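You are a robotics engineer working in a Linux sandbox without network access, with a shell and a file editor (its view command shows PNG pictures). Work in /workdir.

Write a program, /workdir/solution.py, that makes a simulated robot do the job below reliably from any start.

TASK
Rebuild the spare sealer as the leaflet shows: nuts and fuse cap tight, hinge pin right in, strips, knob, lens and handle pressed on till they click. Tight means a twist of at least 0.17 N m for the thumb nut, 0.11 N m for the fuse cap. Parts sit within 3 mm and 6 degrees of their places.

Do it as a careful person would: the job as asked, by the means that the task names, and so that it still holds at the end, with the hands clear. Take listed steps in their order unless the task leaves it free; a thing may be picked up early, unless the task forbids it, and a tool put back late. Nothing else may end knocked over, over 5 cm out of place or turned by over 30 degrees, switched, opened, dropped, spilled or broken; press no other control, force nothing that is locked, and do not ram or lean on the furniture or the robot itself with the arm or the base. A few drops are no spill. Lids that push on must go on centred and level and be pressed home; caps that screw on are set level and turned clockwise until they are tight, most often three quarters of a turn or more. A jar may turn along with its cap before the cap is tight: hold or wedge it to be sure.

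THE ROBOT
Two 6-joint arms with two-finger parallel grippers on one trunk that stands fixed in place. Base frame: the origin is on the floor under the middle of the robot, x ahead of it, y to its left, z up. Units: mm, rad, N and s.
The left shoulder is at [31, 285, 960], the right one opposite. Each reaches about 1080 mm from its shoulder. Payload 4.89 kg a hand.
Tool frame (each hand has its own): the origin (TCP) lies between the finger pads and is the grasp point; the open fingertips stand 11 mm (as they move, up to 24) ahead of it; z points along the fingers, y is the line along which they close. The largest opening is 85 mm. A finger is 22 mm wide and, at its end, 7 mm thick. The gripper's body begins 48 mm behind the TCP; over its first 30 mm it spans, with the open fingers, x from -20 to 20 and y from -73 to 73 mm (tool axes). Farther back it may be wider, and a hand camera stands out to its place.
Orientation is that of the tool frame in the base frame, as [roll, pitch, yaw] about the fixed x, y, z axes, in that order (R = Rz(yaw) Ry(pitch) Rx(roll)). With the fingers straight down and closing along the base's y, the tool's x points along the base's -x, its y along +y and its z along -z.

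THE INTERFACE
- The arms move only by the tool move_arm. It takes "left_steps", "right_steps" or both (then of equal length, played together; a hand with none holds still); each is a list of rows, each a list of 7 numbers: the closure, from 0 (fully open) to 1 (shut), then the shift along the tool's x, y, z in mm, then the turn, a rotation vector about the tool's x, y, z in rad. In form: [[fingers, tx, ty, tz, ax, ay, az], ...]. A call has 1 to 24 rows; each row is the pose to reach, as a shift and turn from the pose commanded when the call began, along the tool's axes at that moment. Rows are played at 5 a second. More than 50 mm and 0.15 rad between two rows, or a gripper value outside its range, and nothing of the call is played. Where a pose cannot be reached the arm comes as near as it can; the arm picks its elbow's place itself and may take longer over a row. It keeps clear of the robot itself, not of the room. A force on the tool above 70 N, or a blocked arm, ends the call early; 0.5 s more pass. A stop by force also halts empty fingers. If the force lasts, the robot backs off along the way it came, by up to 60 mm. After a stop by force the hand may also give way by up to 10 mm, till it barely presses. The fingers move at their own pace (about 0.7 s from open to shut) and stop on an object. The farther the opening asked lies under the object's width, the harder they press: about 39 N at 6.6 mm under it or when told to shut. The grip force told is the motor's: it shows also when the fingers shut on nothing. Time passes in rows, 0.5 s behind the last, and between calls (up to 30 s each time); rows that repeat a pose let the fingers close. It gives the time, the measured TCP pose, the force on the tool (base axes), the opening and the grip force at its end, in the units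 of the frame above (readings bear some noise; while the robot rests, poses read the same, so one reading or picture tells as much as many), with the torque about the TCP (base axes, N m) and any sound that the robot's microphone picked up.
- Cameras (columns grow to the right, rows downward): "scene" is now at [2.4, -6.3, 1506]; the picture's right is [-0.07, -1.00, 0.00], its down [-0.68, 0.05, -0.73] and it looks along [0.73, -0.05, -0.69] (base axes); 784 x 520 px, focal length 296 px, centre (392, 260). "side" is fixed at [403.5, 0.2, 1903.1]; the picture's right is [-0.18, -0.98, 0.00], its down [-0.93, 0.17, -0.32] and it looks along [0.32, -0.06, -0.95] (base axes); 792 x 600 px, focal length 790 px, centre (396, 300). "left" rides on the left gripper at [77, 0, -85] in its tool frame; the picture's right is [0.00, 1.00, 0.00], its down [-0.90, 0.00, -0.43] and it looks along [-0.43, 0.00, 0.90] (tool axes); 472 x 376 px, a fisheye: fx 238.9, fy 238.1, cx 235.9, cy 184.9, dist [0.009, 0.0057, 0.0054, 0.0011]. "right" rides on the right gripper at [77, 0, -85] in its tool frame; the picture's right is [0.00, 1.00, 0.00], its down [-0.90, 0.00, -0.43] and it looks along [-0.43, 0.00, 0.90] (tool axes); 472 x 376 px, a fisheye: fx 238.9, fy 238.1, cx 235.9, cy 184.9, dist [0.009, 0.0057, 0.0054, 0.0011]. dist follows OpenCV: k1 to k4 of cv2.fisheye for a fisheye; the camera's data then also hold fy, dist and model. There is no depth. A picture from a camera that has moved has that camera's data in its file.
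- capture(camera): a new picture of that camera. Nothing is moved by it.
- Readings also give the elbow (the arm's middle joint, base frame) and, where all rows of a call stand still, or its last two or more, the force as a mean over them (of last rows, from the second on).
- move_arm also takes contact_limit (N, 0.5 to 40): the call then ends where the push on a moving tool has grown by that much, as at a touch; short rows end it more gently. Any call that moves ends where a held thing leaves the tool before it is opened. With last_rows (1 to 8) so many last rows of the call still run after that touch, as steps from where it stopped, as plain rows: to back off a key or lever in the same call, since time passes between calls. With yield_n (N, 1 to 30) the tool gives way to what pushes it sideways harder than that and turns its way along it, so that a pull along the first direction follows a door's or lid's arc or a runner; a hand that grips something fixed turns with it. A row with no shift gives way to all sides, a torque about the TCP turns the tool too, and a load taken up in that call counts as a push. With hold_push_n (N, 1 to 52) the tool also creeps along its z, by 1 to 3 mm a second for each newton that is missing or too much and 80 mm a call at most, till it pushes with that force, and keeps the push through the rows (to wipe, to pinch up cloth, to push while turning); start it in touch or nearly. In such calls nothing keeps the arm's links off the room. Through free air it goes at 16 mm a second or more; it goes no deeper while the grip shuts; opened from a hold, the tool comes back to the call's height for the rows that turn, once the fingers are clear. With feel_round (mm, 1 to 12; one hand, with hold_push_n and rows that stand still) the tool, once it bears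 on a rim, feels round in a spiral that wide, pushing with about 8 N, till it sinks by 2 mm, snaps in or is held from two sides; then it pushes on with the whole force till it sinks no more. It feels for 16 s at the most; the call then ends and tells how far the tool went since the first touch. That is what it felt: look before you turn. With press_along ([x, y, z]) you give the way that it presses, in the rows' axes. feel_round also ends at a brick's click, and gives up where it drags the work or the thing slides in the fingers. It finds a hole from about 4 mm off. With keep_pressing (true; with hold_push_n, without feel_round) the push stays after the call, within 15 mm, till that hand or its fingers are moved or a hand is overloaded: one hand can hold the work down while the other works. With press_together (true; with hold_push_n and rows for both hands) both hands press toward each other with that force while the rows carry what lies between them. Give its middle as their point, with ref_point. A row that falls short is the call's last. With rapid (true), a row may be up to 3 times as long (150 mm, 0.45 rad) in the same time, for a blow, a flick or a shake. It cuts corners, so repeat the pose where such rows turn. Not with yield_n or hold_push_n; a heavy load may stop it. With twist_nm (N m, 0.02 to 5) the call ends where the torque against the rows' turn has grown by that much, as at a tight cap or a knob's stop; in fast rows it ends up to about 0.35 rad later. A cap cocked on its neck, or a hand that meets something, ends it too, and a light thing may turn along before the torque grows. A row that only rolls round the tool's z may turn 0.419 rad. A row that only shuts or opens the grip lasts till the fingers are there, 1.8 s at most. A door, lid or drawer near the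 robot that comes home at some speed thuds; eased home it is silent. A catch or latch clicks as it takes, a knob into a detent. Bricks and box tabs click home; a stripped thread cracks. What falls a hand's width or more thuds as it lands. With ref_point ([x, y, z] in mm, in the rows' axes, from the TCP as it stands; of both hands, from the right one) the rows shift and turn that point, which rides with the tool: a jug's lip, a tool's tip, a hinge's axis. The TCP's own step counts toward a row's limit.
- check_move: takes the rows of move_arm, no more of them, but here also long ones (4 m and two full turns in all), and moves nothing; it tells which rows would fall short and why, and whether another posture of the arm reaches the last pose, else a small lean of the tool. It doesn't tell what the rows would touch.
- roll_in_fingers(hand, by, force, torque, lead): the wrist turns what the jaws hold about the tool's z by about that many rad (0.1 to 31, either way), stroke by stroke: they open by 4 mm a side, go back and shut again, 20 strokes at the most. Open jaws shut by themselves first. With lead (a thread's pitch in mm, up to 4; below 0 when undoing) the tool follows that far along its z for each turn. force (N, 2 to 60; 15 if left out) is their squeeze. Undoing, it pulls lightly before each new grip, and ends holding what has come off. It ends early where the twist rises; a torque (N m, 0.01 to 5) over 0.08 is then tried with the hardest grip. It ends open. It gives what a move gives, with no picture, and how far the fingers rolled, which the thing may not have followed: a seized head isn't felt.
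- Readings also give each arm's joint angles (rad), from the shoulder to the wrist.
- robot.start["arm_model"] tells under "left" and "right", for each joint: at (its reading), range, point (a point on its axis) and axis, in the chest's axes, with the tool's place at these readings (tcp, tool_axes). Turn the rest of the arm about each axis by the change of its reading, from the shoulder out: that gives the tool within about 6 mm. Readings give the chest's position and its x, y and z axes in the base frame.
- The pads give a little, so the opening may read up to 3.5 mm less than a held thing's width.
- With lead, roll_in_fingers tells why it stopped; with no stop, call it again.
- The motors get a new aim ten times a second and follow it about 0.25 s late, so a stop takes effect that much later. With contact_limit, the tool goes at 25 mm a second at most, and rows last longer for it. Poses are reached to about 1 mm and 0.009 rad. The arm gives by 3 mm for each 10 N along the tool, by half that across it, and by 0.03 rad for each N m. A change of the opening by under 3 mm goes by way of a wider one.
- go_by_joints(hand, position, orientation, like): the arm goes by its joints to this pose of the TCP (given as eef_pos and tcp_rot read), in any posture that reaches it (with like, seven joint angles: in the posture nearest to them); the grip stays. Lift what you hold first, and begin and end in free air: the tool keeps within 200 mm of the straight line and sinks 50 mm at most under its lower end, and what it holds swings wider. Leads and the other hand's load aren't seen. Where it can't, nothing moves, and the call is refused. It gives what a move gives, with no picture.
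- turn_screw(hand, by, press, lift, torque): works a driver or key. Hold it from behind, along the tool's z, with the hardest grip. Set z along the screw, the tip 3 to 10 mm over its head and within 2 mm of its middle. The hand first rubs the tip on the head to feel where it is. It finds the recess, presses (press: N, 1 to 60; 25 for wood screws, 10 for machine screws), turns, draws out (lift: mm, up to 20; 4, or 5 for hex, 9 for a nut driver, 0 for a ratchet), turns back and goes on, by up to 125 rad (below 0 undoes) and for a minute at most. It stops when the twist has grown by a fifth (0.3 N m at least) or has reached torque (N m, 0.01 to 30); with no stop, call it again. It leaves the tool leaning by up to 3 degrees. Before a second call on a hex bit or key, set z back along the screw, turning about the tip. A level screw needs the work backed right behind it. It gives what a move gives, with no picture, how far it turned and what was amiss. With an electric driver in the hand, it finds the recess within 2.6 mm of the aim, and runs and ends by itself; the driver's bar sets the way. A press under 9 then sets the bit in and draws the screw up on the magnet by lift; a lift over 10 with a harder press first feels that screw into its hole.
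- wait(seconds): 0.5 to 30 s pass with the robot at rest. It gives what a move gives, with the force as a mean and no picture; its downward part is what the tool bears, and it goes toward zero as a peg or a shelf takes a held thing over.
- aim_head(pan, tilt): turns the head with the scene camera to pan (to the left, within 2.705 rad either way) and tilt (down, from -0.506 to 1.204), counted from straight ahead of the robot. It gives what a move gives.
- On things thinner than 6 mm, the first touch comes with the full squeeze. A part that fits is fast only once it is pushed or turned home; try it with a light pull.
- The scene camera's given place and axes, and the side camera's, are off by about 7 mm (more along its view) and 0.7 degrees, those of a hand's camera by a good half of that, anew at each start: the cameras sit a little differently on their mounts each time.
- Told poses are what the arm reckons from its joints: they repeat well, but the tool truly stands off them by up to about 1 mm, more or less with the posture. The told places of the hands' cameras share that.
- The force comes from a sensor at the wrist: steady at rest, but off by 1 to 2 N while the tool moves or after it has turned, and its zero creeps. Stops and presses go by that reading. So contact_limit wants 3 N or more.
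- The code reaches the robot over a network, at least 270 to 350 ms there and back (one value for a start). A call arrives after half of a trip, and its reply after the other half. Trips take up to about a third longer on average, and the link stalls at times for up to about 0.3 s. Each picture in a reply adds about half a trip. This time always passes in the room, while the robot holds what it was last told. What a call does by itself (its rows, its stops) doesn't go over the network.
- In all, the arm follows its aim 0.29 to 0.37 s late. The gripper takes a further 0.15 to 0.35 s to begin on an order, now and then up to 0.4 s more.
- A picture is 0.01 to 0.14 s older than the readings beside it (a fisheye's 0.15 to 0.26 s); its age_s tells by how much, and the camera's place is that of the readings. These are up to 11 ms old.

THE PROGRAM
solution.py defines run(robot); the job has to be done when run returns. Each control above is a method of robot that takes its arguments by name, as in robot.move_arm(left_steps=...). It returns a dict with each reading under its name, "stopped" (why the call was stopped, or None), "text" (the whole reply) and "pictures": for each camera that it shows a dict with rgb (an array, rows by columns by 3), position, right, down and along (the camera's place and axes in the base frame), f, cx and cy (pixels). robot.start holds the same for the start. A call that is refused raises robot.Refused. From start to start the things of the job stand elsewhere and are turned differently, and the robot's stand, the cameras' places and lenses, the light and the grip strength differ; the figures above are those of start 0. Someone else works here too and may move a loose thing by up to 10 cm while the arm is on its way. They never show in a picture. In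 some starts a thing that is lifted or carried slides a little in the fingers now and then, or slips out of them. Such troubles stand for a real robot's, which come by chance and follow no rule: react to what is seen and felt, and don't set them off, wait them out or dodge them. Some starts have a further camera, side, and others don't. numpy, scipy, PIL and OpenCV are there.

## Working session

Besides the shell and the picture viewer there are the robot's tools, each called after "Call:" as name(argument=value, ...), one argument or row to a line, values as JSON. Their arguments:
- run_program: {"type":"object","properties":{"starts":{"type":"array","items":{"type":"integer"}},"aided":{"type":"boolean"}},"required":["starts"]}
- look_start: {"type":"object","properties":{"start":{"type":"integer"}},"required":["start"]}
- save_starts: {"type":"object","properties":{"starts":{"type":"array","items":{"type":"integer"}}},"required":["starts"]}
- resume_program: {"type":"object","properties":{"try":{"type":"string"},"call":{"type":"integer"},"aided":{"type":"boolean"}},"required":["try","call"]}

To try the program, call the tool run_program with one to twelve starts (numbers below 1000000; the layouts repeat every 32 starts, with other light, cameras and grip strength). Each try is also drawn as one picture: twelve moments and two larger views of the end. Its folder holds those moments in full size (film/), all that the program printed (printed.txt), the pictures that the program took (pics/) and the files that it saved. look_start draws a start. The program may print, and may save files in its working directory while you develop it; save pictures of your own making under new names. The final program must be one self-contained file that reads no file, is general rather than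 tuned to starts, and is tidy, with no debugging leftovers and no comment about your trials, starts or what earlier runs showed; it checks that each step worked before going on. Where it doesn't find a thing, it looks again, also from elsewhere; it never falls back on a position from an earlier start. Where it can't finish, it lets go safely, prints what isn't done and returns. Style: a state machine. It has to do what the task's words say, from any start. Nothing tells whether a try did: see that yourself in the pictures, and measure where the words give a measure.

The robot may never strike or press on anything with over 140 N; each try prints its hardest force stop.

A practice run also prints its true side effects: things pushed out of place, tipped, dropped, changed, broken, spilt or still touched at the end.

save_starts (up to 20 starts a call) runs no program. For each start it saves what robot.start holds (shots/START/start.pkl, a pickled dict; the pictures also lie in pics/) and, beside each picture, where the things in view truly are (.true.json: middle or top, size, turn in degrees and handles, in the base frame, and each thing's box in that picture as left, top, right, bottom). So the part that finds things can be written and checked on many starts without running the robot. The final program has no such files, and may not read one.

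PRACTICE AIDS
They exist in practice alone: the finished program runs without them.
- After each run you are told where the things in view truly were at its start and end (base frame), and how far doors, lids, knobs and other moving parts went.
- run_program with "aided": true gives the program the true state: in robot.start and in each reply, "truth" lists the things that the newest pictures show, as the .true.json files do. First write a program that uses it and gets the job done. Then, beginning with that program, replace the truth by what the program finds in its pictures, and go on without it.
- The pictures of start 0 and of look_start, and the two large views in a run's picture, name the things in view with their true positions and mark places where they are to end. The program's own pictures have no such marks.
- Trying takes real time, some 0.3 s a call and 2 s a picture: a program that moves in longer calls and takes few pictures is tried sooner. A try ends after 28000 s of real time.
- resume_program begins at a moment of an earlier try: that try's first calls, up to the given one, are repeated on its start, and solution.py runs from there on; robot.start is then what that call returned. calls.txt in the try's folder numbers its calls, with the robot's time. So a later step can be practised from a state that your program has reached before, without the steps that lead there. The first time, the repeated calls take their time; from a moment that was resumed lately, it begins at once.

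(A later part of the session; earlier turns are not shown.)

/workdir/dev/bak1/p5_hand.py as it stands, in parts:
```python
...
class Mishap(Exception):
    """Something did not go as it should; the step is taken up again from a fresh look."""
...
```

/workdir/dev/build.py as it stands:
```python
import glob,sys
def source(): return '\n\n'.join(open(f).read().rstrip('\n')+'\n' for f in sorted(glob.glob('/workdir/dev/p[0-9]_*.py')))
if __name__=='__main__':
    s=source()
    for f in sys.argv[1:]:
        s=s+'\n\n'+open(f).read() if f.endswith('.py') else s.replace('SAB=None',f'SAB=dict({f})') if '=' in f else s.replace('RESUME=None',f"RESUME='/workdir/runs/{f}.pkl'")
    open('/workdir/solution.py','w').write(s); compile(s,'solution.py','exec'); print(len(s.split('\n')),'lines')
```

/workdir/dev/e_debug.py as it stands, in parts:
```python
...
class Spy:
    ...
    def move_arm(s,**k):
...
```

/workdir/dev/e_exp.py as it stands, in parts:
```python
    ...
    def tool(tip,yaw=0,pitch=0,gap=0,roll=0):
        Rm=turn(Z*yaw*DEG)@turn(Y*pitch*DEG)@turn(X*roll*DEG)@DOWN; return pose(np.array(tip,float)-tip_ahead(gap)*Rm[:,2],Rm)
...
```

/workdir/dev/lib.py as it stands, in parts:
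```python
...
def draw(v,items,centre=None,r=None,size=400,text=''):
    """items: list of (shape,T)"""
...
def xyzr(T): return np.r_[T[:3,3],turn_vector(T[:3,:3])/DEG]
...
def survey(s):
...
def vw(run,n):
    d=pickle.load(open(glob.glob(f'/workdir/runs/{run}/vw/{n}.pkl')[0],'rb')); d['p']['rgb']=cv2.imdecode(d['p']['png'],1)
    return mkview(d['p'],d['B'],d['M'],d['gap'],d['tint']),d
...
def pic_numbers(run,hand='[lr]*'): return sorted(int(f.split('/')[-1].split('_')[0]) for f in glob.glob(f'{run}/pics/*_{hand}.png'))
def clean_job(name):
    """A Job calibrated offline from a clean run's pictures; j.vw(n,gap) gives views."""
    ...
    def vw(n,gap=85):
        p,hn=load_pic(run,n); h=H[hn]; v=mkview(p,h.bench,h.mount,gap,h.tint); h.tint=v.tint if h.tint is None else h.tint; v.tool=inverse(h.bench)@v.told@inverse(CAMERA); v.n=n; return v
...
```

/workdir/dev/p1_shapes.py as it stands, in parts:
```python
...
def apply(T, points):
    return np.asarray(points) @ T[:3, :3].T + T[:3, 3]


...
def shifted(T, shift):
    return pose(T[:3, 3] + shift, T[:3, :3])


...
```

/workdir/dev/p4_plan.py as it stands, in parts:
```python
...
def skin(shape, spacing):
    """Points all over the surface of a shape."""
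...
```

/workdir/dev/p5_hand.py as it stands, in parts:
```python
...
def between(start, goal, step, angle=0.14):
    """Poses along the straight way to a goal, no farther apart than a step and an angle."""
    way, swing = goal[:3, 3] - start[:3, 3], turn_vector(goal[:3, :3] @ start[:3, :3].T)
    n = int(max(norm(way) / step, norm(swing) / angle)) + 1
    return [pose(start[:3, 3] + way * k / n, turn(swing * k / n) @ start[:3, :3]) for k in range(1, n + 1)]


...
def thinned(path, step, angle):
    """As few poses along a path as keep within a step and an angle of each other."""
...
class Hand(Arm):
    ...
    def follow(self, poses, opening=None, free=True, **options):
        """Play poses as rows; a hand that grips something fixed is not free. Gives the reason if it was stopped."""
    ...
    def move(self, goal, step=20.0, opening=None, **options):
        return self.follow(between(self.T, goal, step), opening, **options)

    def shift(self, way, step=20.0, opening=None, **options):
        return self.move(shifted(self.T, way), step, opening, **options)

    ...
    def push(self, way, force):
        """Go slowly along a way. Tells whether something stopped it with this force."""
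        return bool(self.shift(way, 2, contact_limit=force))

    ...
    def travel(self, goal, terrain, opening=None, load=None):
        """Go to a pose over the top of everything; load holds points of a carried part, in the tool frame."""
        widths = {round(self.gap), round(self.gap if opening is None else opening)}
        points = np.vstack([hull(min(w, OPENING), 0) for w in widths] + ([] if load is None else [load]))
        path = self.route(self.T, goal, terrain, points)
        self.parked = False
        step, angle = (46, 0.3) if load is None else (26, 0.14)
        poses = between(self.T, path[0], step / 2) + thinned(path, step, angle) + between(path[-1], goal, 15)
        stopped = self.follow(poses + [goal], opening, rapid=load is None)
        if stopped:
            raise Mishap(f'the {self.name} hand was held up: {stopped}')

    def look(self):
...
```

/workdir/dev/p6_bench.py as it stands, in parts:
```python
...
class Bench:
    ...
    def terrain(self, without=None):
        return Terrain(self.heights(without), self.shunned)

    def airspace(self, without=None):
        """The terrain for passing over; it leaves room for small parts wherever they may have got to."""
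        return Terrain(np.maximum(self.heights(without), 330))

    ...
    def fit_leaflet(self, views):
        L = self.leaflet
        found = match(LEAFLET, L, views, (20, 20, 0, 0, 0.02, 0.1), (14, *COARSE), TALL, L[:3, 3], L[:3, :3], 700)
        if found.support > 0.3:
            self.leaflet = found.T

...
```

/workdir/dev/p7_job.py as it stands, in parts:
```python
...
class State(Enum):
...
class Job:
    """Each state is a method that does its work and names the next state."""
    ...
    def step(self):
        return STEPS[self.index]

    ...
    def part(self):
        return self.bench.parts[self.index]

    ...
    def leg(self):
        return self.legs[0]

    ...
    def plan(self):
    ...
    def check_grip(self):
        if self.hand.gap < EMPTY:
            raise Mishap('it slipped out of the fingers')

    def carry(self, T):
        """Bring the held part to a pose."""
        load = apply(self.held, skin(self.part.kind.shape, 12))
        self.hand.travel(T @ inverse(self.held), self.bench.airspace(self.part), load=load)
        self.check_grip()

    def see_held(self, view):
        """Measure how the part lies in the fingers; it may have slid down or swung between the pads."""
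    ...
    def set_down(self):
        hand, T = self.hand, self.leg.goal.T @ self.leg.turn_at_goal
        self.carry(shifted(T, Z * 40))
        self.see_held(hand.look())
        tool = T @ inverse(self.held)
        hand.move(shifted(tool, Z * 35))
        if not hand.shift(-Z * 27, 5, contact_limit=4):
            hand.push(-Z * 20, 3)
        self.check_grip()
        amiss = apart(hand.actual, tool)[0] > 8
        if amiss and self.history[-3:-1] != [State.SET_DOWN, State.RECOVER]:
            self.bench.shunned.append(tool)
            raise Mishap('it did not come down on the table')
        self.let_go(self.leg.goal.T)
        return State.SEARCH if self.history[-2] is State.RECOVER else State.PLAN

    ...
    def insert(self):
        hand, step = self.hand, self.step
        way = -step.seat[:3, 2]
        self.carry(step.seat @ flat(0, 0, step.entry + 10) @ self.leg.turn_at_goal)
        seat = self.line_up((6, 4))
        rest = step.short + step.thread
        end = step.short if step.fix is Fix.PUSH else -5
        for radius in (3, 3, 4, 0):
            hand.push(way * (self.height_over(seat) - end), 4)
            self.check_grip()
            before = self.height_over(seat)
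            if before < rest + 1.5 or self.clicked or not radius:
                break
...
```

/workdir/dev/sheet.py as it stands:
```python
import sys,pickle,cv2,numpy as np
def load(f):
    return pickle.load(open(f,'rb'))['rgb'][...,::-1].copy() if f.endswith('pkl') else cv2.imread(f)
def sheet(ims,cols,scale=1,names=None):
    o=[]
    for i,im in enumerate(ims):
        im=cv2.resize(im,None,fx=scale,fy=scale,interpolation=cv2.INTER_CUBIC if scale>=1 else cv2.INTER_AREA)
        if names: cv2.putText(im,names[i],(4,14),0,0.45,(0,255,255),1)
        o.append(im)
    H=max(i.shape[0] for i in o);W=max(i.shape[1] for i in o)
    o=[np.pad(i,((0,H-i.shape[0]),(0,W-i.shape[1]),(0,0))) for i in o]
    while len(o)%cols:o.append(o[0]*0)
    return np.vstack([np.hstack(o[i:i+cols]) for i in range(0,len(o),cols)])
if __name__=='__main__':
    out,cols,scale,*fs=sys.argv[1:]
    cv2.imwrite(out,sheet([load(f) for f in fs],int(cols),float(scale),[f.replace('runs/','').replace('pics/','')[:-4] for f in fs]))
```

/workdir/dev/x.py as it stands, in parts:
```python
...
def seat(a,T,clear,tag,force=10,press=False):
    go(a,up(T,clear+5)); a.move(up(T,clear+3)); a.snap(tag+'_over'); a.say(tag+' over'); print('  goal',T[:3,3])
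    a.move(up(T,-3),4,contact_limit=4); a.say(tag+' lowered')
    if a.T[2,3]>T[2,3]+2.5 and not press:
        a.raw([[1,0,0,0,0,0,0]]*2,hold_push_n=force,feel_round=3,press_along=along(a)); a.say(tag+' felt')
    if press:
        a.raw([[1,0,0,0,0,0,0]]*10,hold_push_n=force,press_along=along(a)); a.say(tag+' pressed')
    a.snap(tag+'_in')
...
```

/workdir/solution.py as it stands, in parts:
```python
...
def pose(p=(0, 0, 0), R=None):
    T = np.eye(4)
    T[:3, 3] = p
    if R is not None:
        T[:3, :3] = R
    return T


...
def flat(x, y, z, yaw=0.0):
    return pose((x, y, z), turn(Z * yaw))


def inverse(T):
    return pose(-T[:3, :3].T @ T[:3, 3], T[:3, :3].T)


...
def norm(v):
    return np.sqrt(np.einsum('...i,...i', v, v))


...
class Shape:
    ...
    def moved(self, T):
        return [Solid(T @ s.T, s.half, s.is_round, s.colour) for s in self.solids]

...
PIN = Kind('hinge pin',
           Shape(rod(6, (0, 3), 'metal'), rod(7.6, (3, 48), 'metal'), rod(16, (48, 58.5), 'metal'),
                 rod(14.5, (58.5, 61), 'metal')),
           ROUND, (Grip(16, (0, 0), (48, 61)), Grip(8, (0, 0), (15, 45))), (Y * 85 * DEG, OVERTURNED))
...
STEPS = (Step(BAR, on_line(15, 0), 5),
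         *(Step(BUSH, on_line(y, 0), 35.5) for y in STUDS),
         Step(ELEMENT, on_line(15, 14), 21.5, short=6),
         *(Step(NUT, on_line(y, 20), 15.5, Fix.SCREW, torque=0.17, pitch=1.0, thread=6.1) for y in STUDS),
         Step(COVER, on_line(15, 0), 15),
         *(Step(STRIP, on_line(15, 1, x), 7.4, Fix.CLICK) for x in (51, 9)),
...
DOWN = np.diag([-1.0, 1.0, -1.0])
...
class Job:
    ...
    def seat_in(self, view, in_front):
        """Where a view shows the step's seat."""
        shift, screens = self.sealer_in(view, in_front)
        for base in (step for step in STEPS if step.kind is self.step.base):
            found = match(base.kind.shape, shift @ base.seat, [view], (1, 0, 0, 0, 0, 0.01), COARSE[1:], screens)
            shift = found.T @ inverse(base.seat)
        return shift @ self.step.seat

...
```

View /workdir/v/a.png

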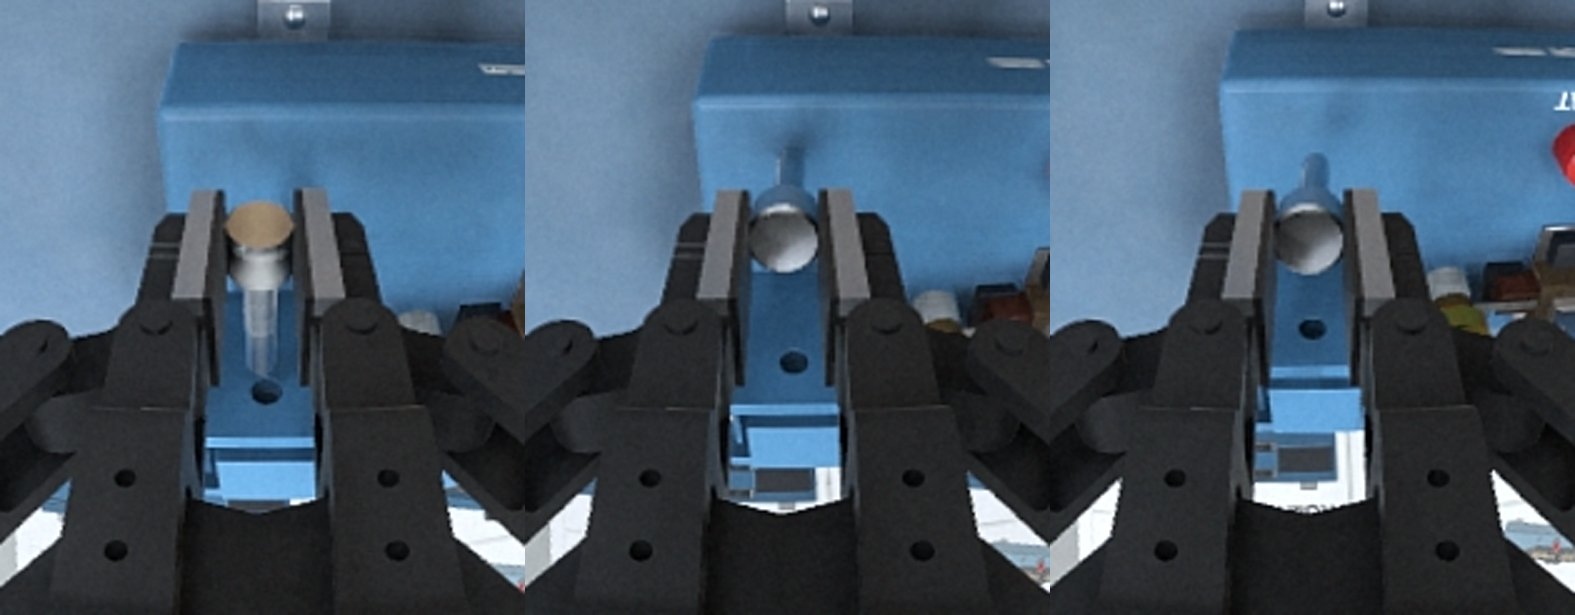

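```bash
cd /workdir/dev; grep -n -A3 -E '^PIN|^HINGE' ../solution.py; grep -n -B1 -A3 'HINGE' ../solution.py | sed -n 1,40p; cat > c11.py <<'EOF'
from lib import *
ims=[]
for r in sorted(glob.glob('/workdir/runs/029*')):
    name=r.split('/')[-1]; j=clean_job(name)
    for k,(p,s) in enumerate(zip(j.bench.parts,STEPS)):
        if k<16: p.T,p.fitted=s.seat,True
    j.index=16; st=j.step; got=[]
    for n in pic_numbers(j.run_dir)[-26:]:
        v=j.vw(n,15.6)
        if norm(v.tool[:3,3]-(-63,-160,109))<12: got.append(v)
    for v in got[1::2]:
        T=st.seat@flat(0,0,st.entry+6); seat=j.seat_in(v,PIN.shape.moved(T)); T=seat@flat(0,0,st.entry+6)
        print(name,v.n,xyzr(v.tool@pose(R=DOWN)),(seat-st.seat)[:3,3],'held',(inverse(v.tool)@T)[:3,3])
        ims.append(draw(v,[(PIN.shape,T)],r=48,size=310,text=f'{name[-3:]} {v.n}'))
cv2.imwrite('/workdir/v/a.png',sheet(ims,5))
EOF
timeout 560 python3 c11.py
```

```text
235:HINGE = np.array([LINE, -160.0, DECK + 40])
236-
237-
238-def on_deck(height):
--
388:PIN = Kind('hinge pin',
389-           Shape(rod(6, (0, 3), 'metal'), rod(7.6, (3, 48), 'metal'), rod(16, (48, 58.5), 'metal'),
390-                 rod(14.5, (58.5, 61), 'metal')),
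391-           ROUND, (Grip(16, (0, 0), (48, 61)), Grip(8, (0, 0), (15, 45))), (Y * 85 * DEG, OVERTURNED))
234-STUDS = (135.0, -105.0)
235:HINGE = np.array([LINE, -160.0, DECK + 40])
236-
237-
238-def on_deck(height):
--
258-                   box((14, 46), (-160 + s * 15.5, -160 + s * 18.4), on_deck(35.5 - s * 7.5), 'blue')]
259:        solids += [rod(8.7, (s * x, s * x), None, HINGE, X) for x in (15.8, 21.8)]
260-        solids += [box((LINE + t * 7.6, LINE + t * 11), (15 + s * 89, 15 + s * 104.3), on_deck(5), 'black')
261-                   for t in (1, -1)]
262-    return solids
--
475-         Step(ARM, on_line(8.5, 18), 33.5),
476:         Step(PIN, pose(HINGE + X * 26.2, turn(-Y * np.pi / 2)), 48, Fix.PUSH, short=8),
477-         Step(HANDLE, on_line(146, 60), 10, Fix.CLICK, ARM, loosens=PIN))
478-
479-
029_start167 655 [ -58.82 -161.89  107.52   -0.04   -7.53   -0.2 ] [ 0.23 -0.29  0.05] held [-58.42   1.76  25.34]
029_start168 797 [ -60.55 -159.31  107.31    0.11   -7.6    -0.24] [-0.26 -0.25 -0.09] held [-59.64  -0.78  25.51]
029_start169 687 [ -62.5  -160.1   108.03   -0.02  -15.03    0.05] [ 0.02 -0.22  0.26] held [-57.9   -0.19  33.94]
029_start170 594 [ -63.66 -161.15  107.75    0.12  -14.86    0.24] [-0.12 -0.27  0.12] held [-59.03   0.54  33.9 ]
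029_start171 570 [ -63.67 -161.09  107.17    0.04  -14.8    -0.19] [ 0.23 -0.48  0.25] held [-59.59   0.78  33.25]
029_start172 637 [ -64.13 -159.53  106.71    0.2   -15.05   -0.13] [-0.18 -0.09  0.35] held [-59.63  -0.56  32.98]
029_start173 579 [ -59.58 -161.35  110.45   -0.08   -7.74   -0.1 ] [-0.11 -0.02  0.05] held [-58.36   1.31  28.51]
029_start173 618 [ -67.16 -160.77  108.56   -0.    -22.56    0.23] [-0.43 -0.36  0.27] held [-56.64  -0.01  43.32]
029_start174 629 [ -63.83 -161.48  107.95   -0.17  -15.01    0.1 ] [-0.18 -0.09  0.15] held [-58.99   1.3   34.25]
029_start175 682 [ -58.93 -159.09  108.24    0.14   -7.52    0.15] [-0.07 -0.13 -0.  ] held [-58.14  -1.32  26.07]
029_start179 604 [ -66.4  -161.07  109.15   -0.08  -14.63    0.1 ] [-0.04 -0.47  0.01] held [-61.5    0.5   35.84]
029_start183 654 [ -58.37 -159.54  108.33   -0.21   -7.41    0.09] [-0.06  0.1   0.01] held [-57.63  -0.48  25.98]
029_start186 678 [ -63.3  -158.79  107.94    0.04  -15.15   -0.06] [-0.18 -0.46  0.15] held [-58.41  -1.62  34.25]
```

View /workdir/v/a.png

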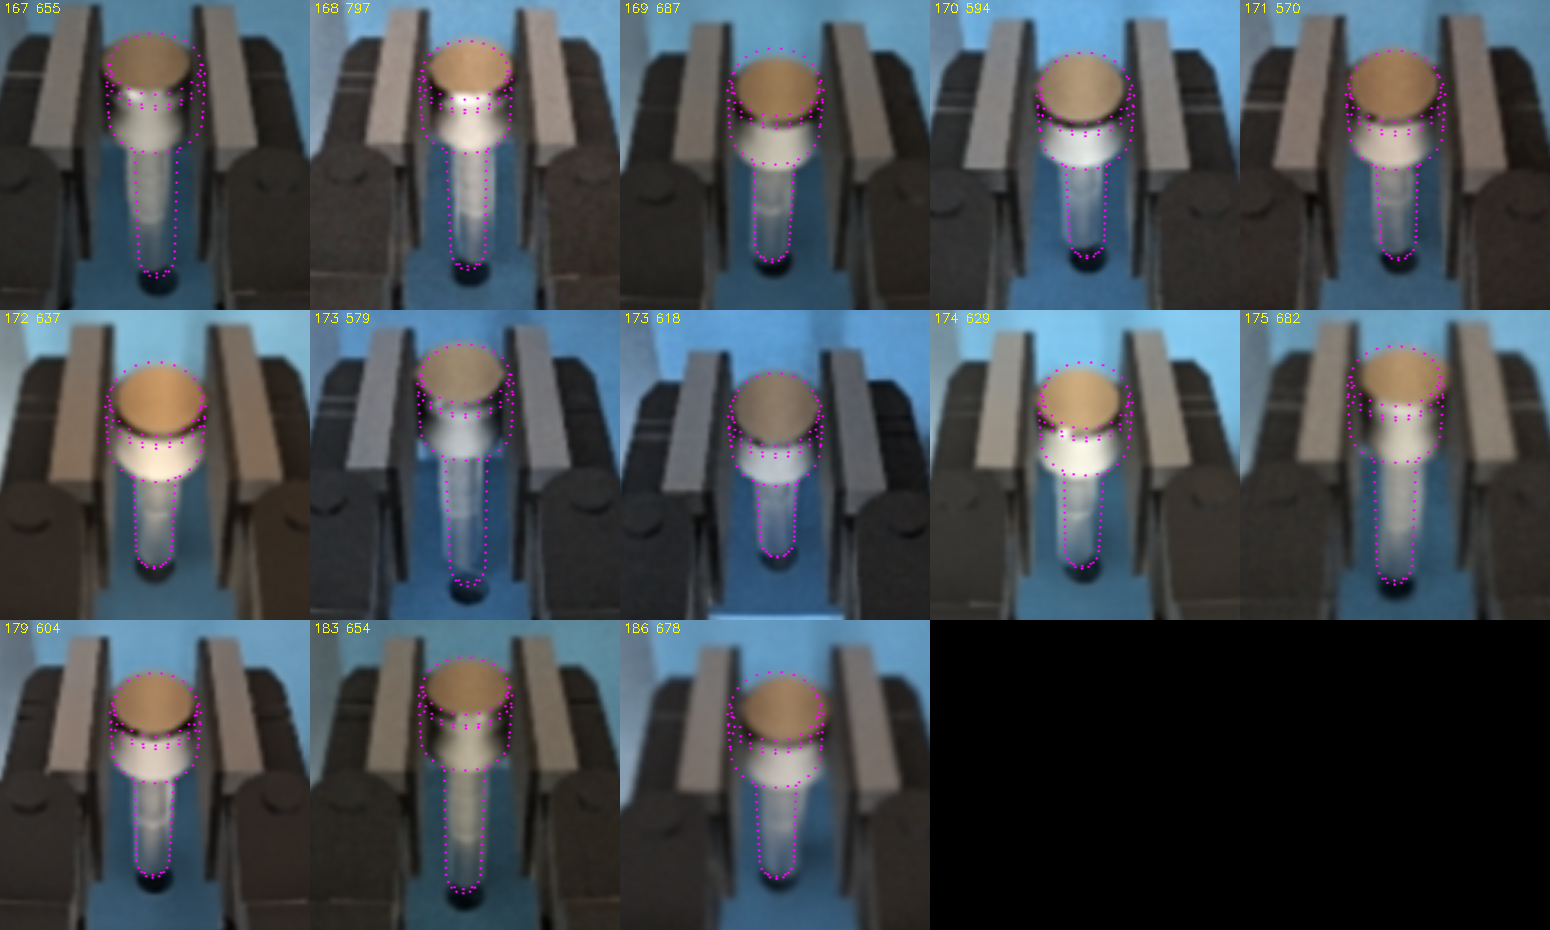

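```bash
cd /workdir/dev; sed -n 1911,2016p ../solution.py; sed -n 1686,1712p ../solution.py; sed -n 1788,1816p ../solution.py; sed -n 1271,1281p ../solution.py; for f in p[0-9]_*.py; do cmp $f bak7/$f; done
```

```text
    def views(self, sights, hands):
        airspace, views = self.bench.airspace(), []
        for eye, target in sights:
            options = [(hand, *hand.viewpoint(target, eye, airspace)) for hand in hands]
            hand, tool, cost = min(options, key=lambda option: option[2] + 2 * option[0].parked)
            if np.isfinite(cost):
                self.engage(hand).travel(tool, airspace, OPENING)
                views.append(hand.look())
        return views

    def find_sealer(self):
        start = self.robot.start
        ahead, tilt = start['head pan, tilt']
        fingers = Shape(*gripper(OPENING).moved(inverse(CAMERA))[:14])
        pictures = {name: picture for name, picture in start['pictures'].items() if name != 'side'}
        for pan in ahead + np.array([0, 0.35, -0.35, 0.7, -0.7]):
            if pan != ahead:
                self.robot.aim_head(pan=float(pan), tilt=float(tilt))
                pictures.update(self.robot.capture(camera='scene')['pictures'])
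            guess = flat(0, 0, BENCH_HEIGHT, pan) @ flat(860, 0, 0)
            views = [View(p, inverse(guess) @ camera_pose(p), None if name == 'scene' else fingers)
                     for name, p in pictures.items()]
            atlas = Atlas(views, (-600, 400), (-700, 700), 10, farthest=2000)
            trials = atlas.propose(LANDMARKS, [flat(0, 0, 0, a * DEG) for a in range(-90, 90, 6)], 2)
            fits = [match(LANDMARKS, T, views, (20, 20, 0, 0, 0, 0.1), COARSE, farthest=2000) for T in trials]
            sealer = max(fits, key=lambda m: m.support, default=None)
            if sealer and sealer.support > 0.12:
                break
        else:
            print('The sealer was not found.')
            return State.FINISH
        for view in views:
            view.C = inverse(sealer.T) @ view.C
            error = match(LANDMARKS, np.eye(4), [view], (5, 5, 5, 0.012, 0.012, 0.012), COARSE,
                          centre=view.C[:3, 3], farthest=2000)
            view.C = inverse(error.T) @ view.C
        fits = [match(LEAFLET, flat(140, y, 0), views, (80, 80, 0, 0, 0, 0.3), (25, 18, 12, *COARSE), TALL,
                      farthest=2000) for y in (-60, 60)]
        self.bench = Bench(max(fits, key=lambda m: m.support).T)
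        self.hands = [Hand(self.robot, name, guess @ sealer.T, self.sounds) for name in ('left', 'right')]
        return State.CALIBRATE

    def locate(self, hand):
        """Correct a hand's bench frame, which may be centimetres off, from a high view. Gives that view."""
        for sight in np.multiply(NEAR_VIEWS[:1] + WIDE_VIEWS[1:3], (1, hand.side, 1)):
            views = self.views([sight], [hand])
            found = best_first(match(LANDMARKS, flat(x, y, 0), views, (12, 12, 5, 0, 0, 0.04), (12, *COARSE))
                               for x, y in product(range(-60, 61, 20), repeat=2))[0]
            if found.support > 0.3:
                hand.bench = hand.bench @ flat(*found.T[:2, 3], 0, yaw_of(found.T))
                break
        return views

    def calibrate(self):
        overview = []
        for hand in self.hands:
            near = self.locate(hand) + self.views(np.multiply(NEAR_VIEWS[1:], (1, hand.side, 1)), [hand])
            if hand.calibrate(near, (8, 8, 3, 0.02), COARSE) < 0.35:
                raise Mishap(f'the {hand.name} camera does not show the sealer')
            overview += near[::3] + self.views(np.multiply(WIDE_VIEWS, (1, hand.side, 1)), [hand])
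            self.bench.fit_leaflet(overview)
        self.bench.survey(overview)
        return State.PLAN

    def search(self):
        """Look for the part round where it last was, then all over the bench."""
        near = [(eye, (eye + target) * (0.5, 0.5, 0)) for place in self.trail
                for eye, target in sights_round(place * (1, 1, 0), 100, 275, np.array([180, 60, -60]) * DEG)]
        everywhere = [np.multiply(sight, (1, side, 1)) + [Z * 30, Z * 0]
                      for side in (1, -1) for sight in NEAR_VIEWS[::3] + WIDE_VIEWS]
        part, least = self.part, LEAST_SUPPORT[self.part.kind]
        best = Match(None, 0.57 * least, 0)
        for sights in (near, everywhere):
            if best.support < 0.8 * least:
                best = best_first([best, *self.inspected(self.views(sights, self.hands))])[0]
        part.T = best.T
        if part.T is None:
            raise Mishap('it is not to be seen')
        self.bench.clutter[widened(relief(part.solids), 5) > 0] = 0
        return State.PLAN

    def candidates(self, views, hints=()):
        """Where the part may be, the likeliest first."""
        fits = list(self.bench.hunt(self.part, views, hints)) if views else []
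        if views and all(self.step.offset(T)[0] < 20 for T in hints):
            fits.append(self.fit_at_seat(views))
        return best_first(fits)

    def inspected(self, views):
        """Fits from a close look at whatever may be the part."""
        part, kind, places, fits = self.part, self.part.kind, [], []
        if views:
            self.bench.review(self.bench.atlas(views))
        for suspect in self.candidates(views):
            if suspect.support < 0.12 or len(places) > 2 or any(m.support > LEAST_SUPPORT[kind] + 0.08 for m in fits):
                break
            part.T = suspect.T
            if all(norm(part.centre - place) > 15 for place in places):
                places.append(part.centre)
                for found in self.candidates(self.views(close_sights(kind, part.T), self.hands), [part.T])[:1]:
                    if norm(apply(found.T, kind.shape.middle) - part.centre) < 8:
                        found.support = max(found.support, (found.support + suspect.support) / 2)
                    fits.append(found)
        return fits

    # ----- Fetching -----
class Bench:
    def __init__(self, leaflet):
        self.leaflet = leaflet
        self.parts = [Part(step.kind) for step in STEPS]
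        self.clutter = np.full((len(MAP_X), len(MAP_Y)), 650, np.int16)
        self.shunned = []                  # tool poses that have failed in the present step

    def fixed(self):
        return [*FIXTURES.solids, *LEAFLET_STAND.moved(self.leaflet)]

    def loose(self, without=None):
        return [s for part in self.parts if part is not without and part.T is not None for s in part.solids]

    def heights(self, without=None):
        return np.maximum(relief(self.fixed() + self.loose(without)), self.clutter)

    def terrain(self, without=None):
        return Terrain(self.heights(without), self.shunned)

    def airspace(self, without=None):
        """The terrain for passing over; it leaves room for small parts wherever they may have got to."""
        return Terrain(np.maximum(self.heights(without), 330))

    def screens(self, place, radius, without=None):
        """The things that may hide what lies within a radius of a place."""
        solids = [s for s in self.fixed() + self.loose(without) if s.colour and s is not BODY]
        return Shape(BODY, *(s for s in solids if Shape(s).distance(place)[0] < radius + 50))
    def survey(self, views):
        """Find all parts that are not yet fitted, and whatever else lies on the table."""
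        atlas = self.atlas(views)
        todo = sorted((p for p in self.parts if not p.fitted), key=lambda p: SEARCH_ORDER.index(p.kind))
        for part in todo:
            part.T = None
        for part in todo:
            part.T = self.seek(part, atlas)
        covered = np.ones(self.clutter.shape, np.uint8)
        table = cv2.resize(atlas.layer('table', 0), None, fx=2, fy=2)
        i, j = BENCH_X[0] - MAP_X[0], BENCH_Y[0] - MAP_Y[0]
        covered[i:i + table.shape[0], j:j + table.shape[1]] = table < 0.25
        covered[:i] = 0
        covered[widened(relief(self.fixed() + self.loose()), 9) > 0] = 0
        self.clutter = cv2.morphologyEx(covered, cv2.MORPH_OPEN, np.ones((9, 9))) * np.int16(550)
        self.clutter[i:, np.abs(MAP_Y) > 640] = 1100
        self.clutter[np.ix_(MAP_X > 90, np.abs(MAP_Y) > 660)] = 2900


# --------------------------------------------------------------------------
# The job
# --------------------------------------------------------------------------
# Camera places and the points looked at, for the left hand; the right one mirrors them.
NEAR_VIEWS = (((-90, 110, 300), (-50, 60, 50)), ((-95, 130, 175), (0, 110, 50)), ((-5, 205, 190), (0, 115, 50)),
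              ((100, 130, 220), (55, 110, 30)), ((-10, 25, 185), (0, 120, 50)))
WIDE_VIEWS = (((110, 30, 230), (100, 30, 0)), ((-130, 70, 260), (-130, 70, 0)), ((-320, 100, 240), (-220, 100, 0)),
              ((-270, 290, 240), (-190, 290, 0)), ((-180, 480, 270), (-140, 470, 0)), ((40, 470, 270), (40, 470, 0)),
              ((110, 290, 250), (90, 290, 0)))
PATIENCE = 14                              # a step is planned this many times at most
def way_down(leg, arms, terrain, near):
    """A leg that sets down the part as it is held."""
    kind = leg.source.kind
    in_hand = leg.goal.only(np.arange(len(holds(kind)[0])) == leg.number, leg.hand)
    spots = free_spots(kind, [usual_rest(kind), *kind.rests[:1]], terrain, [leg.hand], near)
    sites = [Site(kind, spot, arms, terrain, 7) for spot in spots] + [leg.source] * (not leg.source.aloft)
    return min((Leg(in_hand, site) for site in sites), key=lambda way: way.cost)


# --------------------------------------------------------------------------
# Pressing, dragging and turning
```

```bash
cd /workdir/dev; python3 - <<'EOF'
def sub(f,a,b):
    s=open(f).read(); assert s.count(a)==1,(f,a); open(f,'w').write(s.replace(a,b))
sub('p5_hand.py','''"""Go to a pose over the top of everything; load holds points of a carried part, in the tool frame."""''',
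 '''"""Go to a pose over the top of everything; with a load (its points, in the tool frame), stay above it."""''')
sub('p5_hand.py','''        step, angle = (46, 0.3) if load is None else (26, 0.14)
        poses = between(self.T, path[0], step / 2) + thinned(path, step, angle) + between(path[-1], goal, 15)
        stopped = self.follow(poses + [goal], opening, rapid=load is None)
''','''        step, angle, end = (46, 0.3, goal) if load is None else (26, 0.14, path[-1])
        poses = between(self.T, path[0], step / 2) + thinned(path, step, angle) + between(path[-1], end, 15)
        stopped = self.follow(poses + [end], opening, rapid=load is None)
''')
sub('p7_job.py','''        """Bring the held part to a pose."""
        load = apply(self.held, skin(self.part.kind.shape, 12))
        self.hand.travel(T @ inverse(self.held), self.bench.airspace(self.part), load=load)
        self.check_grip()
''','''        """Bring the held part down to a pose, by touch as it may have swung low. Tells whether it got there."""
        tool, load = T @ inverse(self.held), apply(self.held, skin(self.part.kind.shape, 12))
        self.hand.travel(tool, self.bench.airspace(self.part), load=load)
        stopped = self.hand.follow(between(self.hand.T, tool, 4.5) + [tool], contact_limit=6)
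        self.check_grip()
        return not stopped
''')
sub('p7_job.py','''        self.carry(shifted(T, Z * 40))
        self.see_held(hand.look())
        tool = T @ inverse(self.held)
        hand.move(shifted(tool, Z * 35))
        if not hand.shift(-Z * 27, 5, contact_limit=4):
            hand.push(-Z * 20, 3)
        self.check_grip()
''','''        if self.carry(shifted(T, Z * 40)):
            self.see_held(hand.look())
            hand.move(shifted(T, Z * 35) @ inverse(self.held))
            if not hand.shift(-Z * 27, 5, contact_limit=4):
                hand.push(-Z * 20, 3)
        self.check_grip()
        tool = T @ inverse(self.held)
''')
sub('p7_job.py','''        self.carry(step.seat @ flat(0, 0, step.entry + 10) @ self.leg.turn_at_goal)
''','''        if not self.carry(step.seat @ flat(0, 0, step.entry + 10) @ self.leg.turn_at_goal):
            raise Mishap('it was held up above its place')
''')
EOF
cat > c12.py <<'EOF'
from lib import *
j=clean_job('029_start173'); ov=[]
for h in j.hands:
    ns=pic_numbers(j.run_dir,h.name); print(ns[:14]); ov+=[j.vw(n) for n in ns[1:6:3]+ns[6:13]]
j.bench.fit_leaflet(ov); j.bench.survey(ov)
for k,(p,s) in enumerate(zip(j.bench.parts,STEPS)):
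    if k<16: p.T,p.fitted=s.seat,True
j.index=16; v=j.vw(579,15.6); held=inverse(v.tool)@j.step.seat@flat(0,0,54)
legs=plan(j.step,j.part.T,j.hands,j.bench.terrain(j.part)); l=legs[0]
print(len(legs),l.hand.name,xyzr(j.step.seat@l.turn_at_goal@l.hold@pose(R=DOWN)),j.bench.parts[17].centre)
pickle.dump(dict(parts=[(p.T,p.fitted) for p in j.bench.parts],L=j.bench.leaflet,clutter=j.bench.clutter,hands=[(h.name,h.bench,h.mount,h.tint) for h in j.hands],held=held),open('/workdir/dev/s173.pkl','wb'))
EOF
python3 c12.py
cat > e_173.py <<'EOF'
def run(robot):
    global _spy
    out=sys.stdout; sys.stdout=open('log.txt','w',buffering=1)
    o=robot.move_arm(left_steps=[[1,0,0,-15,0,0,0],[1,0,0,-30,0,0,0],[1,0,0,-30,0,0,0]])
    _spy=Spy(robot); _spy.start=o; j=_spy.job=Job(_spy)
    d=pickle.load(open('/workdir/dev/s173.pkl','rb')); j.index=16; j.bench=Bench(d['L']); j.bench.clutter=d['clutter']
    for p,(T,f) in zip(j.bench.parts,d['parts']): p.T,p.fitted=T,f
    for n,B,M,ti in d['hands']:
        h=Hand(_spy,n,B,j.sounds); h.mount,h.tint,h.parked=M,ti,n=='right'; j.hands.append(h)
    j.hand=j.hands[0]
    def go():
        j.legs=plan(j.step,j.part.T,j.hands,j.bench.terrain(j.part)); j.held=d['held']@j.leg.turn_at_goal; j.trail=[j.part.centre]
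        j.history=[State.PLAN,State.PICK,State.INSERT,State.RECOVER]; return State.INSERT
    j.find_sealer=go
    try: j.run()
    finally: sys.stdout=out
EOF
python3 build.py e_debug.py e_173.py
```

```text
[0, 4, 7, 9, 12, 14, 17, 19, 22, 24, 27, 29, 32, 69]
[0, 37, 40, 43, 45, 48, 50, 53, 55, 58, 60, 63, 65]
1 left [  -5.01 -160.    111.23    0.     -7.5     0.  ] [-136.47  400.35   10.5 ]
2576 lines
```

Call:
resume_program(
  try="029_start173",
  call=534,
)

```text
start 173: the program ran to its end; ended at 1324 s after 84 calls; force stops 0; side effects: none; picture: runs/031_start173/film.png
truly, at the start (base frame, mm): ceramic bush middle [679.0, 435.0, 747.0], turned -133.0 degrees; ceramic bush middle [1021.0, 235.0, 747.0], turned 144.0 degrees; insulating bar middle [574.0, 506.0, 759.0], turned 119.0 degrees; heating element middle [610.0, 380.0, 761.0], turned -46.0 degrees; glass cloth cover middle [518.0, 646.0, 749.0], turned 36.0 degrees; timer module middle [650.0, 725.0, 757.0], turned -82.0 degrees; cartridge fuse middle [798.0, 280.0, 759.0], turned -96.0 degrees; rubber buffer middle [946.0, 123.0, 761.0], turned -174.0 degrees; spare sealer arm middle [574.0, 346.0, 776.0], turned -45.0 degrees; hinge pin middle [824.0, 167.0, 749.0], turned 131.0 degrees; thumb nut middle [832.0, 240.0, 746.0], turned 173.0 degrees; thumb nut middle [980.0, 324.0, 746.0], turned -139.0 degrees; clamp strip middle [444.0, 678.0, 753.0], turned 45.0 degrees; clamp strip middle [580.0, 865.0, 753.0], turned 37.0 degrees; timer knob middle [842.0, 86.0, 749.0], turned -60.0 degrees; fuse cap middle [997.0, 141.0, 754.0], turned 117.0 degrees
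truly, at the end (base frame, mm): insulating bar middle [734.0, 530.0, 797.0], turned 135.0 degrees; heating element middle [734.0, 529.0, 807.0], turned -45.0 degrees; glass cloth cover middle [734.0, 530.0, 799.0], turned -45.0 degrees; timer module middle [626.0, 541.0, 807.0], turned -45.0 degrees; rubber buffer middle [621.0, 643.0, 811.0], turned 168.0 degrees; spare sealer arm middle [739.0, 525.0, 834.0], turned -45.0 degrees; hinge pin middle [855.0, 402.0, 829.0], turned 135.0 degrees; thumb nut middle [819.0, 444.0, 816.0], turned 142.0 degrees; thumb nut middle [649.0, 614.0, 816.0], turned -131.0 degrees; clamp strip middle [749.0, 544.0, 805.0], turned -45.0 degrees; clamp strip middle [719.0, 514.0, 805.0], turned -45.0 degrees; timer knob middle [627.0, 543.0, 825.0], turned -21.0 degrees; fuse cap middle [696.0, 470.0, 818.0], turned 74.0 degrees; lamp lens middle [742.0, 424.0, 798.0], turned -157.0 degrees; sealer handle middle [642.0, 622.0, 861.0], turned -45.0 degrees; teal low sandal band middle [88.0, 909.0, 763.0], turned -45.0 degrees
```

```bash
cd /workdir; cp dev/clean_029.py solution.py; grep -v -E 'match|aim miss|capture' runs/031_start173/log.txt | cut -c1-150 | head -120
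```

```text
== insert 16 hinge pin t0 call0 cpu2
   #1 t1151 l4  > [ -63.7 -161.5  146.7] F -0.1 -0.3 0.5 M 0.03 0.01 -0.04 g 15.2 0.1   
   #2 t1154 l10 conta6 > [ -63.8 -161.2  110.6] F 0.4 0.1 0.0 M -0.03 0.06 0.01 g 15.2 0.1   
HELD [-0.13  0.   -0.16] [-0.   -0.07  0.  ]
SEAT [ 0.08 -0.09  0.08] 0.15
   #4 t1156 l2 conta8 > [ -59.2 -161.5  111. ] F -0.6 -0.2 0.2 M 0.02 -0.1 -0.02 g 15.2 0.1   
HELD [ 0.2  -0.    0.18] [0.   0.05 0.  ]
SEAT [ 0.05 -0.04  0.01] 0.14
   #6 t1157 l1 conta8 > [ -57.6 -161.8  110.9] F 0.3 -0.2 -0.5 M 0.04 0.04 0.0 g 15.2 0.1   
OVER [ 0.36 -0.2  52.14 -0.03  0.01  0.05]
   #7 t1163 l23 conta4 > [ -13.5 -161.5  110.4] F 0.3 0.1 0.3 M -0.02 0.03 -0.01 g 15.2 0.1   
OVER [-0.16 -0.02  8.09 -0.04  0.02  0.08]
OVER [-0.16 -0.02  8.09 -0.04  0.02  0.08]
   #8 t1164 l1  > [ -13.6 -161.6  110.4] F 0.4 0.2 0.5 M -0.04 0.06 0.0 g 20.0 0.0   
   #9 t1165 l2  > [ -13.7 -161.7  140.3] F 0.4 0.1 0.4 M -0.02 0.06 0.0 g 20.0 0.0   
== press 16 hinge pin t1165.4 call9 cpu2
   #10 t1167 l4  > [ -43.7 -159.8  145.1] F 0.3 -0.1 0.4 M 0.01 0.06 -0.02 g 0.0 29.1   
   #11 t1170 l8 conta5 > [ -43.7 -159.7  109.9] F -0.8 0.5 0.7 M -0.06 -0.13 0.0 g 0.0 29.7   
   #12 t1174 l18 conta12 > [  -8.7 -159.8  110.3] F 0.7 -0.3 0.1 M 0.05 0.09 -0.03 g 0.0 30.1   
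   #13 t1175 l1  > [ -16.6 -160.   109.8] F 0.1 0.8 -0.2 M -0.09 -0.01 -0.02 g 0.0 29.5   
   #14 t1177 l2  > [ -16.8 -160.   138. ] F 0.3 -0.6 0.0 M 0.11 0.05 -0.01 g 0.0 29.6   
hinge pin: it could not be pressed home
== recover 16 hinge pin t1176.6 call14 cpu2
   #15 t1178 l1  > [ -16.8 -160.   137.9] F 0.4 -0.5 0.0 M 0.08 0.05 -0.02 g 6.0 0.0   
   #16 t1179 l1  > [ -16.8 -160.   137.9] F 0.4 -0.4 -0.2 M 0.08 0.06 -0.01 g 6.0 0.1   
== plan 16 hinge pin t1179.2 call16 cpu2
== search 16 hinge pin t1179.2 call16 cpu2
   #17 t1181 l4  > [  -4.3 -169.4  185.9] F 1.3 0.5 0.4 M -0.06 0.2 0.0 g 85.2 0.1   
   #19 t1184 l8  > [  67.  -142.5  184.3] F 5.8 0.8 4.3 M -0.04 0.82 0.06 g 85.2 0.0   
   #21 t1188 l14  > [  85.1 -180.9  182.1] F -3.2 -0.5 -2.3 M -0.02 -0.45 0.01 g 85.2 0.2   
ATSEAT 3 [0.76 3.27] 0.01 1.51
HUNT 17 0.45 [-129.6 -153.7   12.1] tilt 85 dir -3; 0.44 [-129.6 -153.7   12.1] tilt 85 dir -3; 0.43 [-129.8 -153.4    9.6] tilt 90 dir -3;
   #23 t1193 l8  > [-121.8 -154.    89.9] F 1.3 0.0 0.2 M 0.0 0.19 -0.01 g 85.2 0.0   
   #25 t1196 l10  > [-128.7 -163.1   90.1] F 7.0 0.4 5.6 M 0.04 1.08 -0.03 g 85.2 0.1   
   #27 t1202 l18  > [-122.5 -142.3   88.9] F -2.9 -1.0 -3.4 M 0.06 -0.43 -0.01 g 85.2 0.1   
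HUNT 16 0.52 [-129.9 -153.5   10.5] tilt 90 dir -3; 0.51 [-129.9 -153.5   10.6] tilt 90 dir -3; 0.50 [-130.  -153.3   12. ] tilt 85 dir -2;
FOUND [-129.9 -153.5   10.5] tilt 90 dir -3 true None
== plan 16 hinge pin t1201.6 call28 cpu6
PLAN l3 hold [21.42  0.   58.5 ] pitch 90 part [-160.37 -151.94   10.6   -66.8    72.28  -70.32]
== pick 16 hinge pin t1201.6 call28 cpu6
   #29 t1209 l20  > [-101.3 -155.1   65.9] F 9.6 1.2 6.3 M -0.09 1.49 0.06 g 60.1 0.1   
   #31 t1211 l1  > [-101.6 -156.3   66.3] F 9.8 1.4 5.8 M -0.1 1.5 0.07 g 27.9 0.0   
   #32 t1214 l9 conta5 > [-101.6 -155.3   31.2] F -0.3 -0.1 1.1 M 0.04 -0.07 0.02 g 27.9 0.0   
   #33 t1215 l1  > [-101.5 -155.5   32.3] F -0.4 0.1 2.9 M -0.03 -0.09 0.0 g 15.6 39.0   
== insert 16 hinge pin t1215.4 call33 cpu6
   #34 t1221 l24  > [ -67.  -158.6  122.3] F -6.6 -2.0 -5.8 M 0.19 -1.04 -0.05 g 15.6 38.8   
   #35 t1223 l6  > [ -60.8 -160.1  147.7] F -8.9 -2.6 -6.2 M 0.26 -1.4 -0.08 g 15.6 38.6   
   #36 t1226 l10 conta6 > [ -60.7 -160.1  111.9] F -0.2 0.4 -0.4 M -0.07 -0.02 0.0 g 15.6 38.7   
HELD [0.14 0.34 0.04] [-0.01 -0.07 -0.04]
SEAT [ 0.07 -0.08 -0.08] 0.1
   #38 t1228 l2 conta8 > [ -56.5 -160.5  112.1] F -0.3 -0.2 0.1 M 0.05 -0.03 0.03 g 15.6 39.1   
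HELD [-0.03  0.04 -0.19] [-0.   -0.17 -0.01]
SEAT [ 0.2  -0.07 -0.09] 0.14
   #40 t1230 l1 conta8 > [ -54.6 -161.   112.1] F 0.2 -0.1 -0.5 M 0.01 0.02 -0.02 g 15.6 38.8   
OVER [ 0.25 -0.3  52.26  0.01 -0.02 -0.01]
   #41 t1235 l23 conta4 > [ -10.1 -161.   112.4] F -0.9 1.3 0.1 M -0.04 0.12 0.04 g 15.6 38.6   
OVER [ 0.57 -0.38  7.78  0.02 -0.04 -0.01]
OVER [ 0.57 -0.38  7.78  0.02 -0.04 -0.01]
   #42 t1237 l1  > [ -10.1 -161.   112.4] F 0.7 0.9 -0.1 M -0.15 0.11 -0.01 g 19.6 0.1   
   #43 t1238 l2  > [ -10.2 -160.7  141.7] F 0.3 1.0 -0.7 M -0.16 0.05 -0.01 g 19.6 0.1   
== press 16 hinge pin t1238.5 call43 cpu7
   #44 t1240 l4  > [ -43.5 -160.2  144.8] F 0.5 0.8 0.4 M -0.14 0.09 -0.01 g 0.0 31.3   
   #45 t1243 l8 conta5 > [ -43.6 -160.1  109.9] F -0.4 -0.3 -0.2 M 0.04 -0.04 0.0 g 0.0 31.1   
STOP stopped in row 18 (left hand): the force on the tool changed by as much as was asked; the commanded pose now lies on the row's line, as far along
   #46 t1247 l18 conta12 > [ -16.7 -160.3  109.6] F -0.9 -1.0 0.1 M 0.0 0.0 -0.01 g 0.0 28.8 row 18: the force on the tool changed by as much  
   #47 t1248 l1  > [ -24.4 -160.4  109.6] F 0.2 0.1 -0.4 M -0.02 0.04 0.0 g 0.0 31.7   
   #48 t1249 l1  > [ -24.5 -160.4  109.6] F 0.5 0.1 -0.2 M -0.03 0.09 0.02 g 0.0 31.7   
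== check 16 hinge pin t1249.4 call48 cpu7
== plan 17 handle t1249.4 call48 cpu7
PLAN l0 hold [ 0.    0.   23.97] pitch 0 part [-136.47  400.35    0.      0.      0.    149.05]
== pick 17 handle t1249.4 call48 cpu8
   #49 t1255 l18  > [-136.8  400.1   64.2] F 1.9 1.0 1.8 M -0.13 0.32 0.03 g 59.5 0.1   
   #51 t1257 l1  > [-136.2  401.1   65.1] F 1.4 0.2 1.0 M -0.01 0.22 0.01 g 51.6 0.1   
   #52 t1260 l10 conta5 > [-136.5  401.    24.2] F 0.5 0.4 0.2 M -0.06 0.07 0.0 g 51.6 0.1   
   #53 t1262 l1  > [-136.4  400.9   24.3] F 0.4 0.2 0.8 M -0.05 0.06 0.02 g 40.0 38.7   
== insert 17 handle t1261.6 call53 cpu8
   #54 t1266 l20  > [ 30.2 146.  157.7] F 3.9 1.1 2.6 M -0.13 0.6 0.02 g 40.0 39.1   
   #55 t1268 l2 conta6 > [ 30.3 146.1 154.2] F 0.2 -0.4 0.1 M 0.08 0.02 0.01 g 40.0 39.1   
HELD [0.17 0.04 0.14] [-0.   -0.18  0.06]
SEAT [-0.13 -0.24  0.12] -0.0
   #57 t1270 l1 conta8 > [ 30.1 144.9 151. ] F -0.5 0.5 -1.3 M -0.07 -0.07 0.0 g 40.0 38.8   
HELD [0.06 0.01 0.06] [-0.   -0.2   0.02]
SEAT [-0.01 -0.04  0.  ] -0.08
   #59 t1271 l1 conta8 > [ 30.1 145.9 148.5] F 0.4 -0.5 -0.2 M 0.07 0.05 -0.01 g 40.0 39.0   
OVER [-0.41  0.13 14.    0.   -0.   -0.  ]
   #60 t1273 l10 conta4 > [ 30.6 145.8 144.1] F 0.5 -0.1 2.0 M 0.0 0.07 -0.01 g 40.0 39.0 row 5: the force on the tool changed by as much   
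OVER [-0.34  0.63  9.6   0.   -0.   -0.  ]
STOP stopped in row 2 (left hand): it sank and bears again, or is held from two sides; the commanded pose is now the measured one
   #61 t1279 l2 hold_8 feel_3 > [ 29.1 145.6 134.3] F -1.1 -0.8 0.9 M 0.07 -0.17 -0.02 g 40.0 38.6 row 2: it sank and bears again, or is held from  {'
OVER [-0.05 -0.81 -0.2   0.1  -0.18 -0.25]
OVER [-0.05 -0.81 -0.2   0.1  -0.18 -0.25]
   #62 t1281 l4 conta10 > [ 29.2 145.6 134.2] F 0.4 0.6 0.4 M -0.14 0.02 0.0 g 40.0 38.5 row 4: the force on the tool changed by as much   
OVER [-0.05 -0.67 -0.3   0.1  -0.18 -0.25]
   #63 t1282 l1  > [ 29.2 145.6 134.3] F 0.1 1.0 0.3 M -0.17 0.02 -0.02 g 40.0 38.8   
HELD [ 0.03 -0.    0.03] [-0.   -0.09  0.02]
   #65 t1284 l1  > [ 29.2 145.5 135.7] F 1.8 0.2 -3.0 M -0.04 0.2 0.0 g 40.0 39.1   
   #66 t1285 l1  > [ 30.4 145.3 135.9] F 0.8 0.2 -2.9 M 0.03 0.24 -0.07 g 40.0 39.0   
   #67 t1286 l1  > [ 30.4 145.5 134.4] F 1.1 0.8 -1.2 M -0.14 0.21 -0.07 g 40.0 38.7   
   #68 t1288 l1  > [ 30.4 145.5 134.4] F 1.0 1.1 -0.3 M -0.16 0.15 0.01 g 43.9 0.0   
   #69 t1289 l2  > [ 30.6 146.  163.4] F 1.2 1.2 0.2 M -0.13 0.16 -0.02 g 43.9 0.1   
== check 17 handle t1288.8 call69 cpu9
   #70 t1290 l1  > [ 30.6 146.  163.3] F 1.0 1.3 0.0 M -0.16 0.14 -0.01 g 69.9 0.1   
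   #71 t1294 l9  > [ 35.2 146.2 211.3] F -4.4 -0.3 -4.8 M -0.02 -0.69 -0.03 g 85.2 0.1   
   #73 t1297 l10  > [ 38.9 137.  210.6] F 1.6 1.9 0.3 M -0.26 0.24 0.04 g 85.2 0.0   
   #75 t1302 l15  > [ 38.6 155.5 210.8] F -8.4 -1.2 -6.4 M -0.04 -1.27 0.04 g 85.2 0.0   
CHECK 3 [0.96 0.12] 0.7 3.0
== plan 16 hinge pin t1301.8 call76 cpu9
== press 16 hinge pin t1301.8 call76 cpu9
   #77 t1306 l11  > [ -43.4 -160.3  145.2] F -4.2 -0.6 -4.2 M 0.04 -0.66 -0.02 g 0.0 31.7   
   #78 t1309 l8 conta5 > [ -43.  -160.1  109.9] F -0.4 0.4 -0.1 M -0.06 -0.05 -0.01 g 0.0 31.5   
   #79 t1313 l18 conta12 > [ -16.8 -159.7  109.8] F 0.0 -1.0 -0.1 M 0.06 0.05 -0.01 g 0.0 29.1 row 18: the force on the tool changed by as much  
   #80 t1314 l1  > [ -24.4 -160.1  110.8] F 0.1 0.1 -0.8 M -0.01 0.0 0.0 g 0.0 31.2   
   #81 t1315 l1  > [ -24.6 -160.1  110.5] F 0.7 0.0 -0.8 M 0.0 0.11 -0.01 g 0.0 31.6   
== check 16 hinge pin t1315.4 call81 cpu9
== finish 16 hinge pin t1315.4 call81 cpu9
The sealer is rebuilt.
   #82 t1322 l24  > [-255.6  714.7  379.7] F -2.5 -0.7 -2.6 M 0.06 -0.4 -0.03 g 0.0 31.2   
   #83 t1324 l3  > [-264.5  745.6  388.5] F -2.7 -1.3 -3.4 M 0.15 -0.42 -0.06 g 0.0 31.1   
```

```bash
cd /workdir/dev; sed -i 's/    j.hand=j.hands\[0\]$/    j.hand=j.hands[0]; j.hand.opening=0.0/' e_173.py; grep -n opening e_173.py; python3 build.py e_debug.py e_173.py
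```

```text
10:    j.hand=j.hands[0]; j.hand.opening=0.0
2576 lines
```

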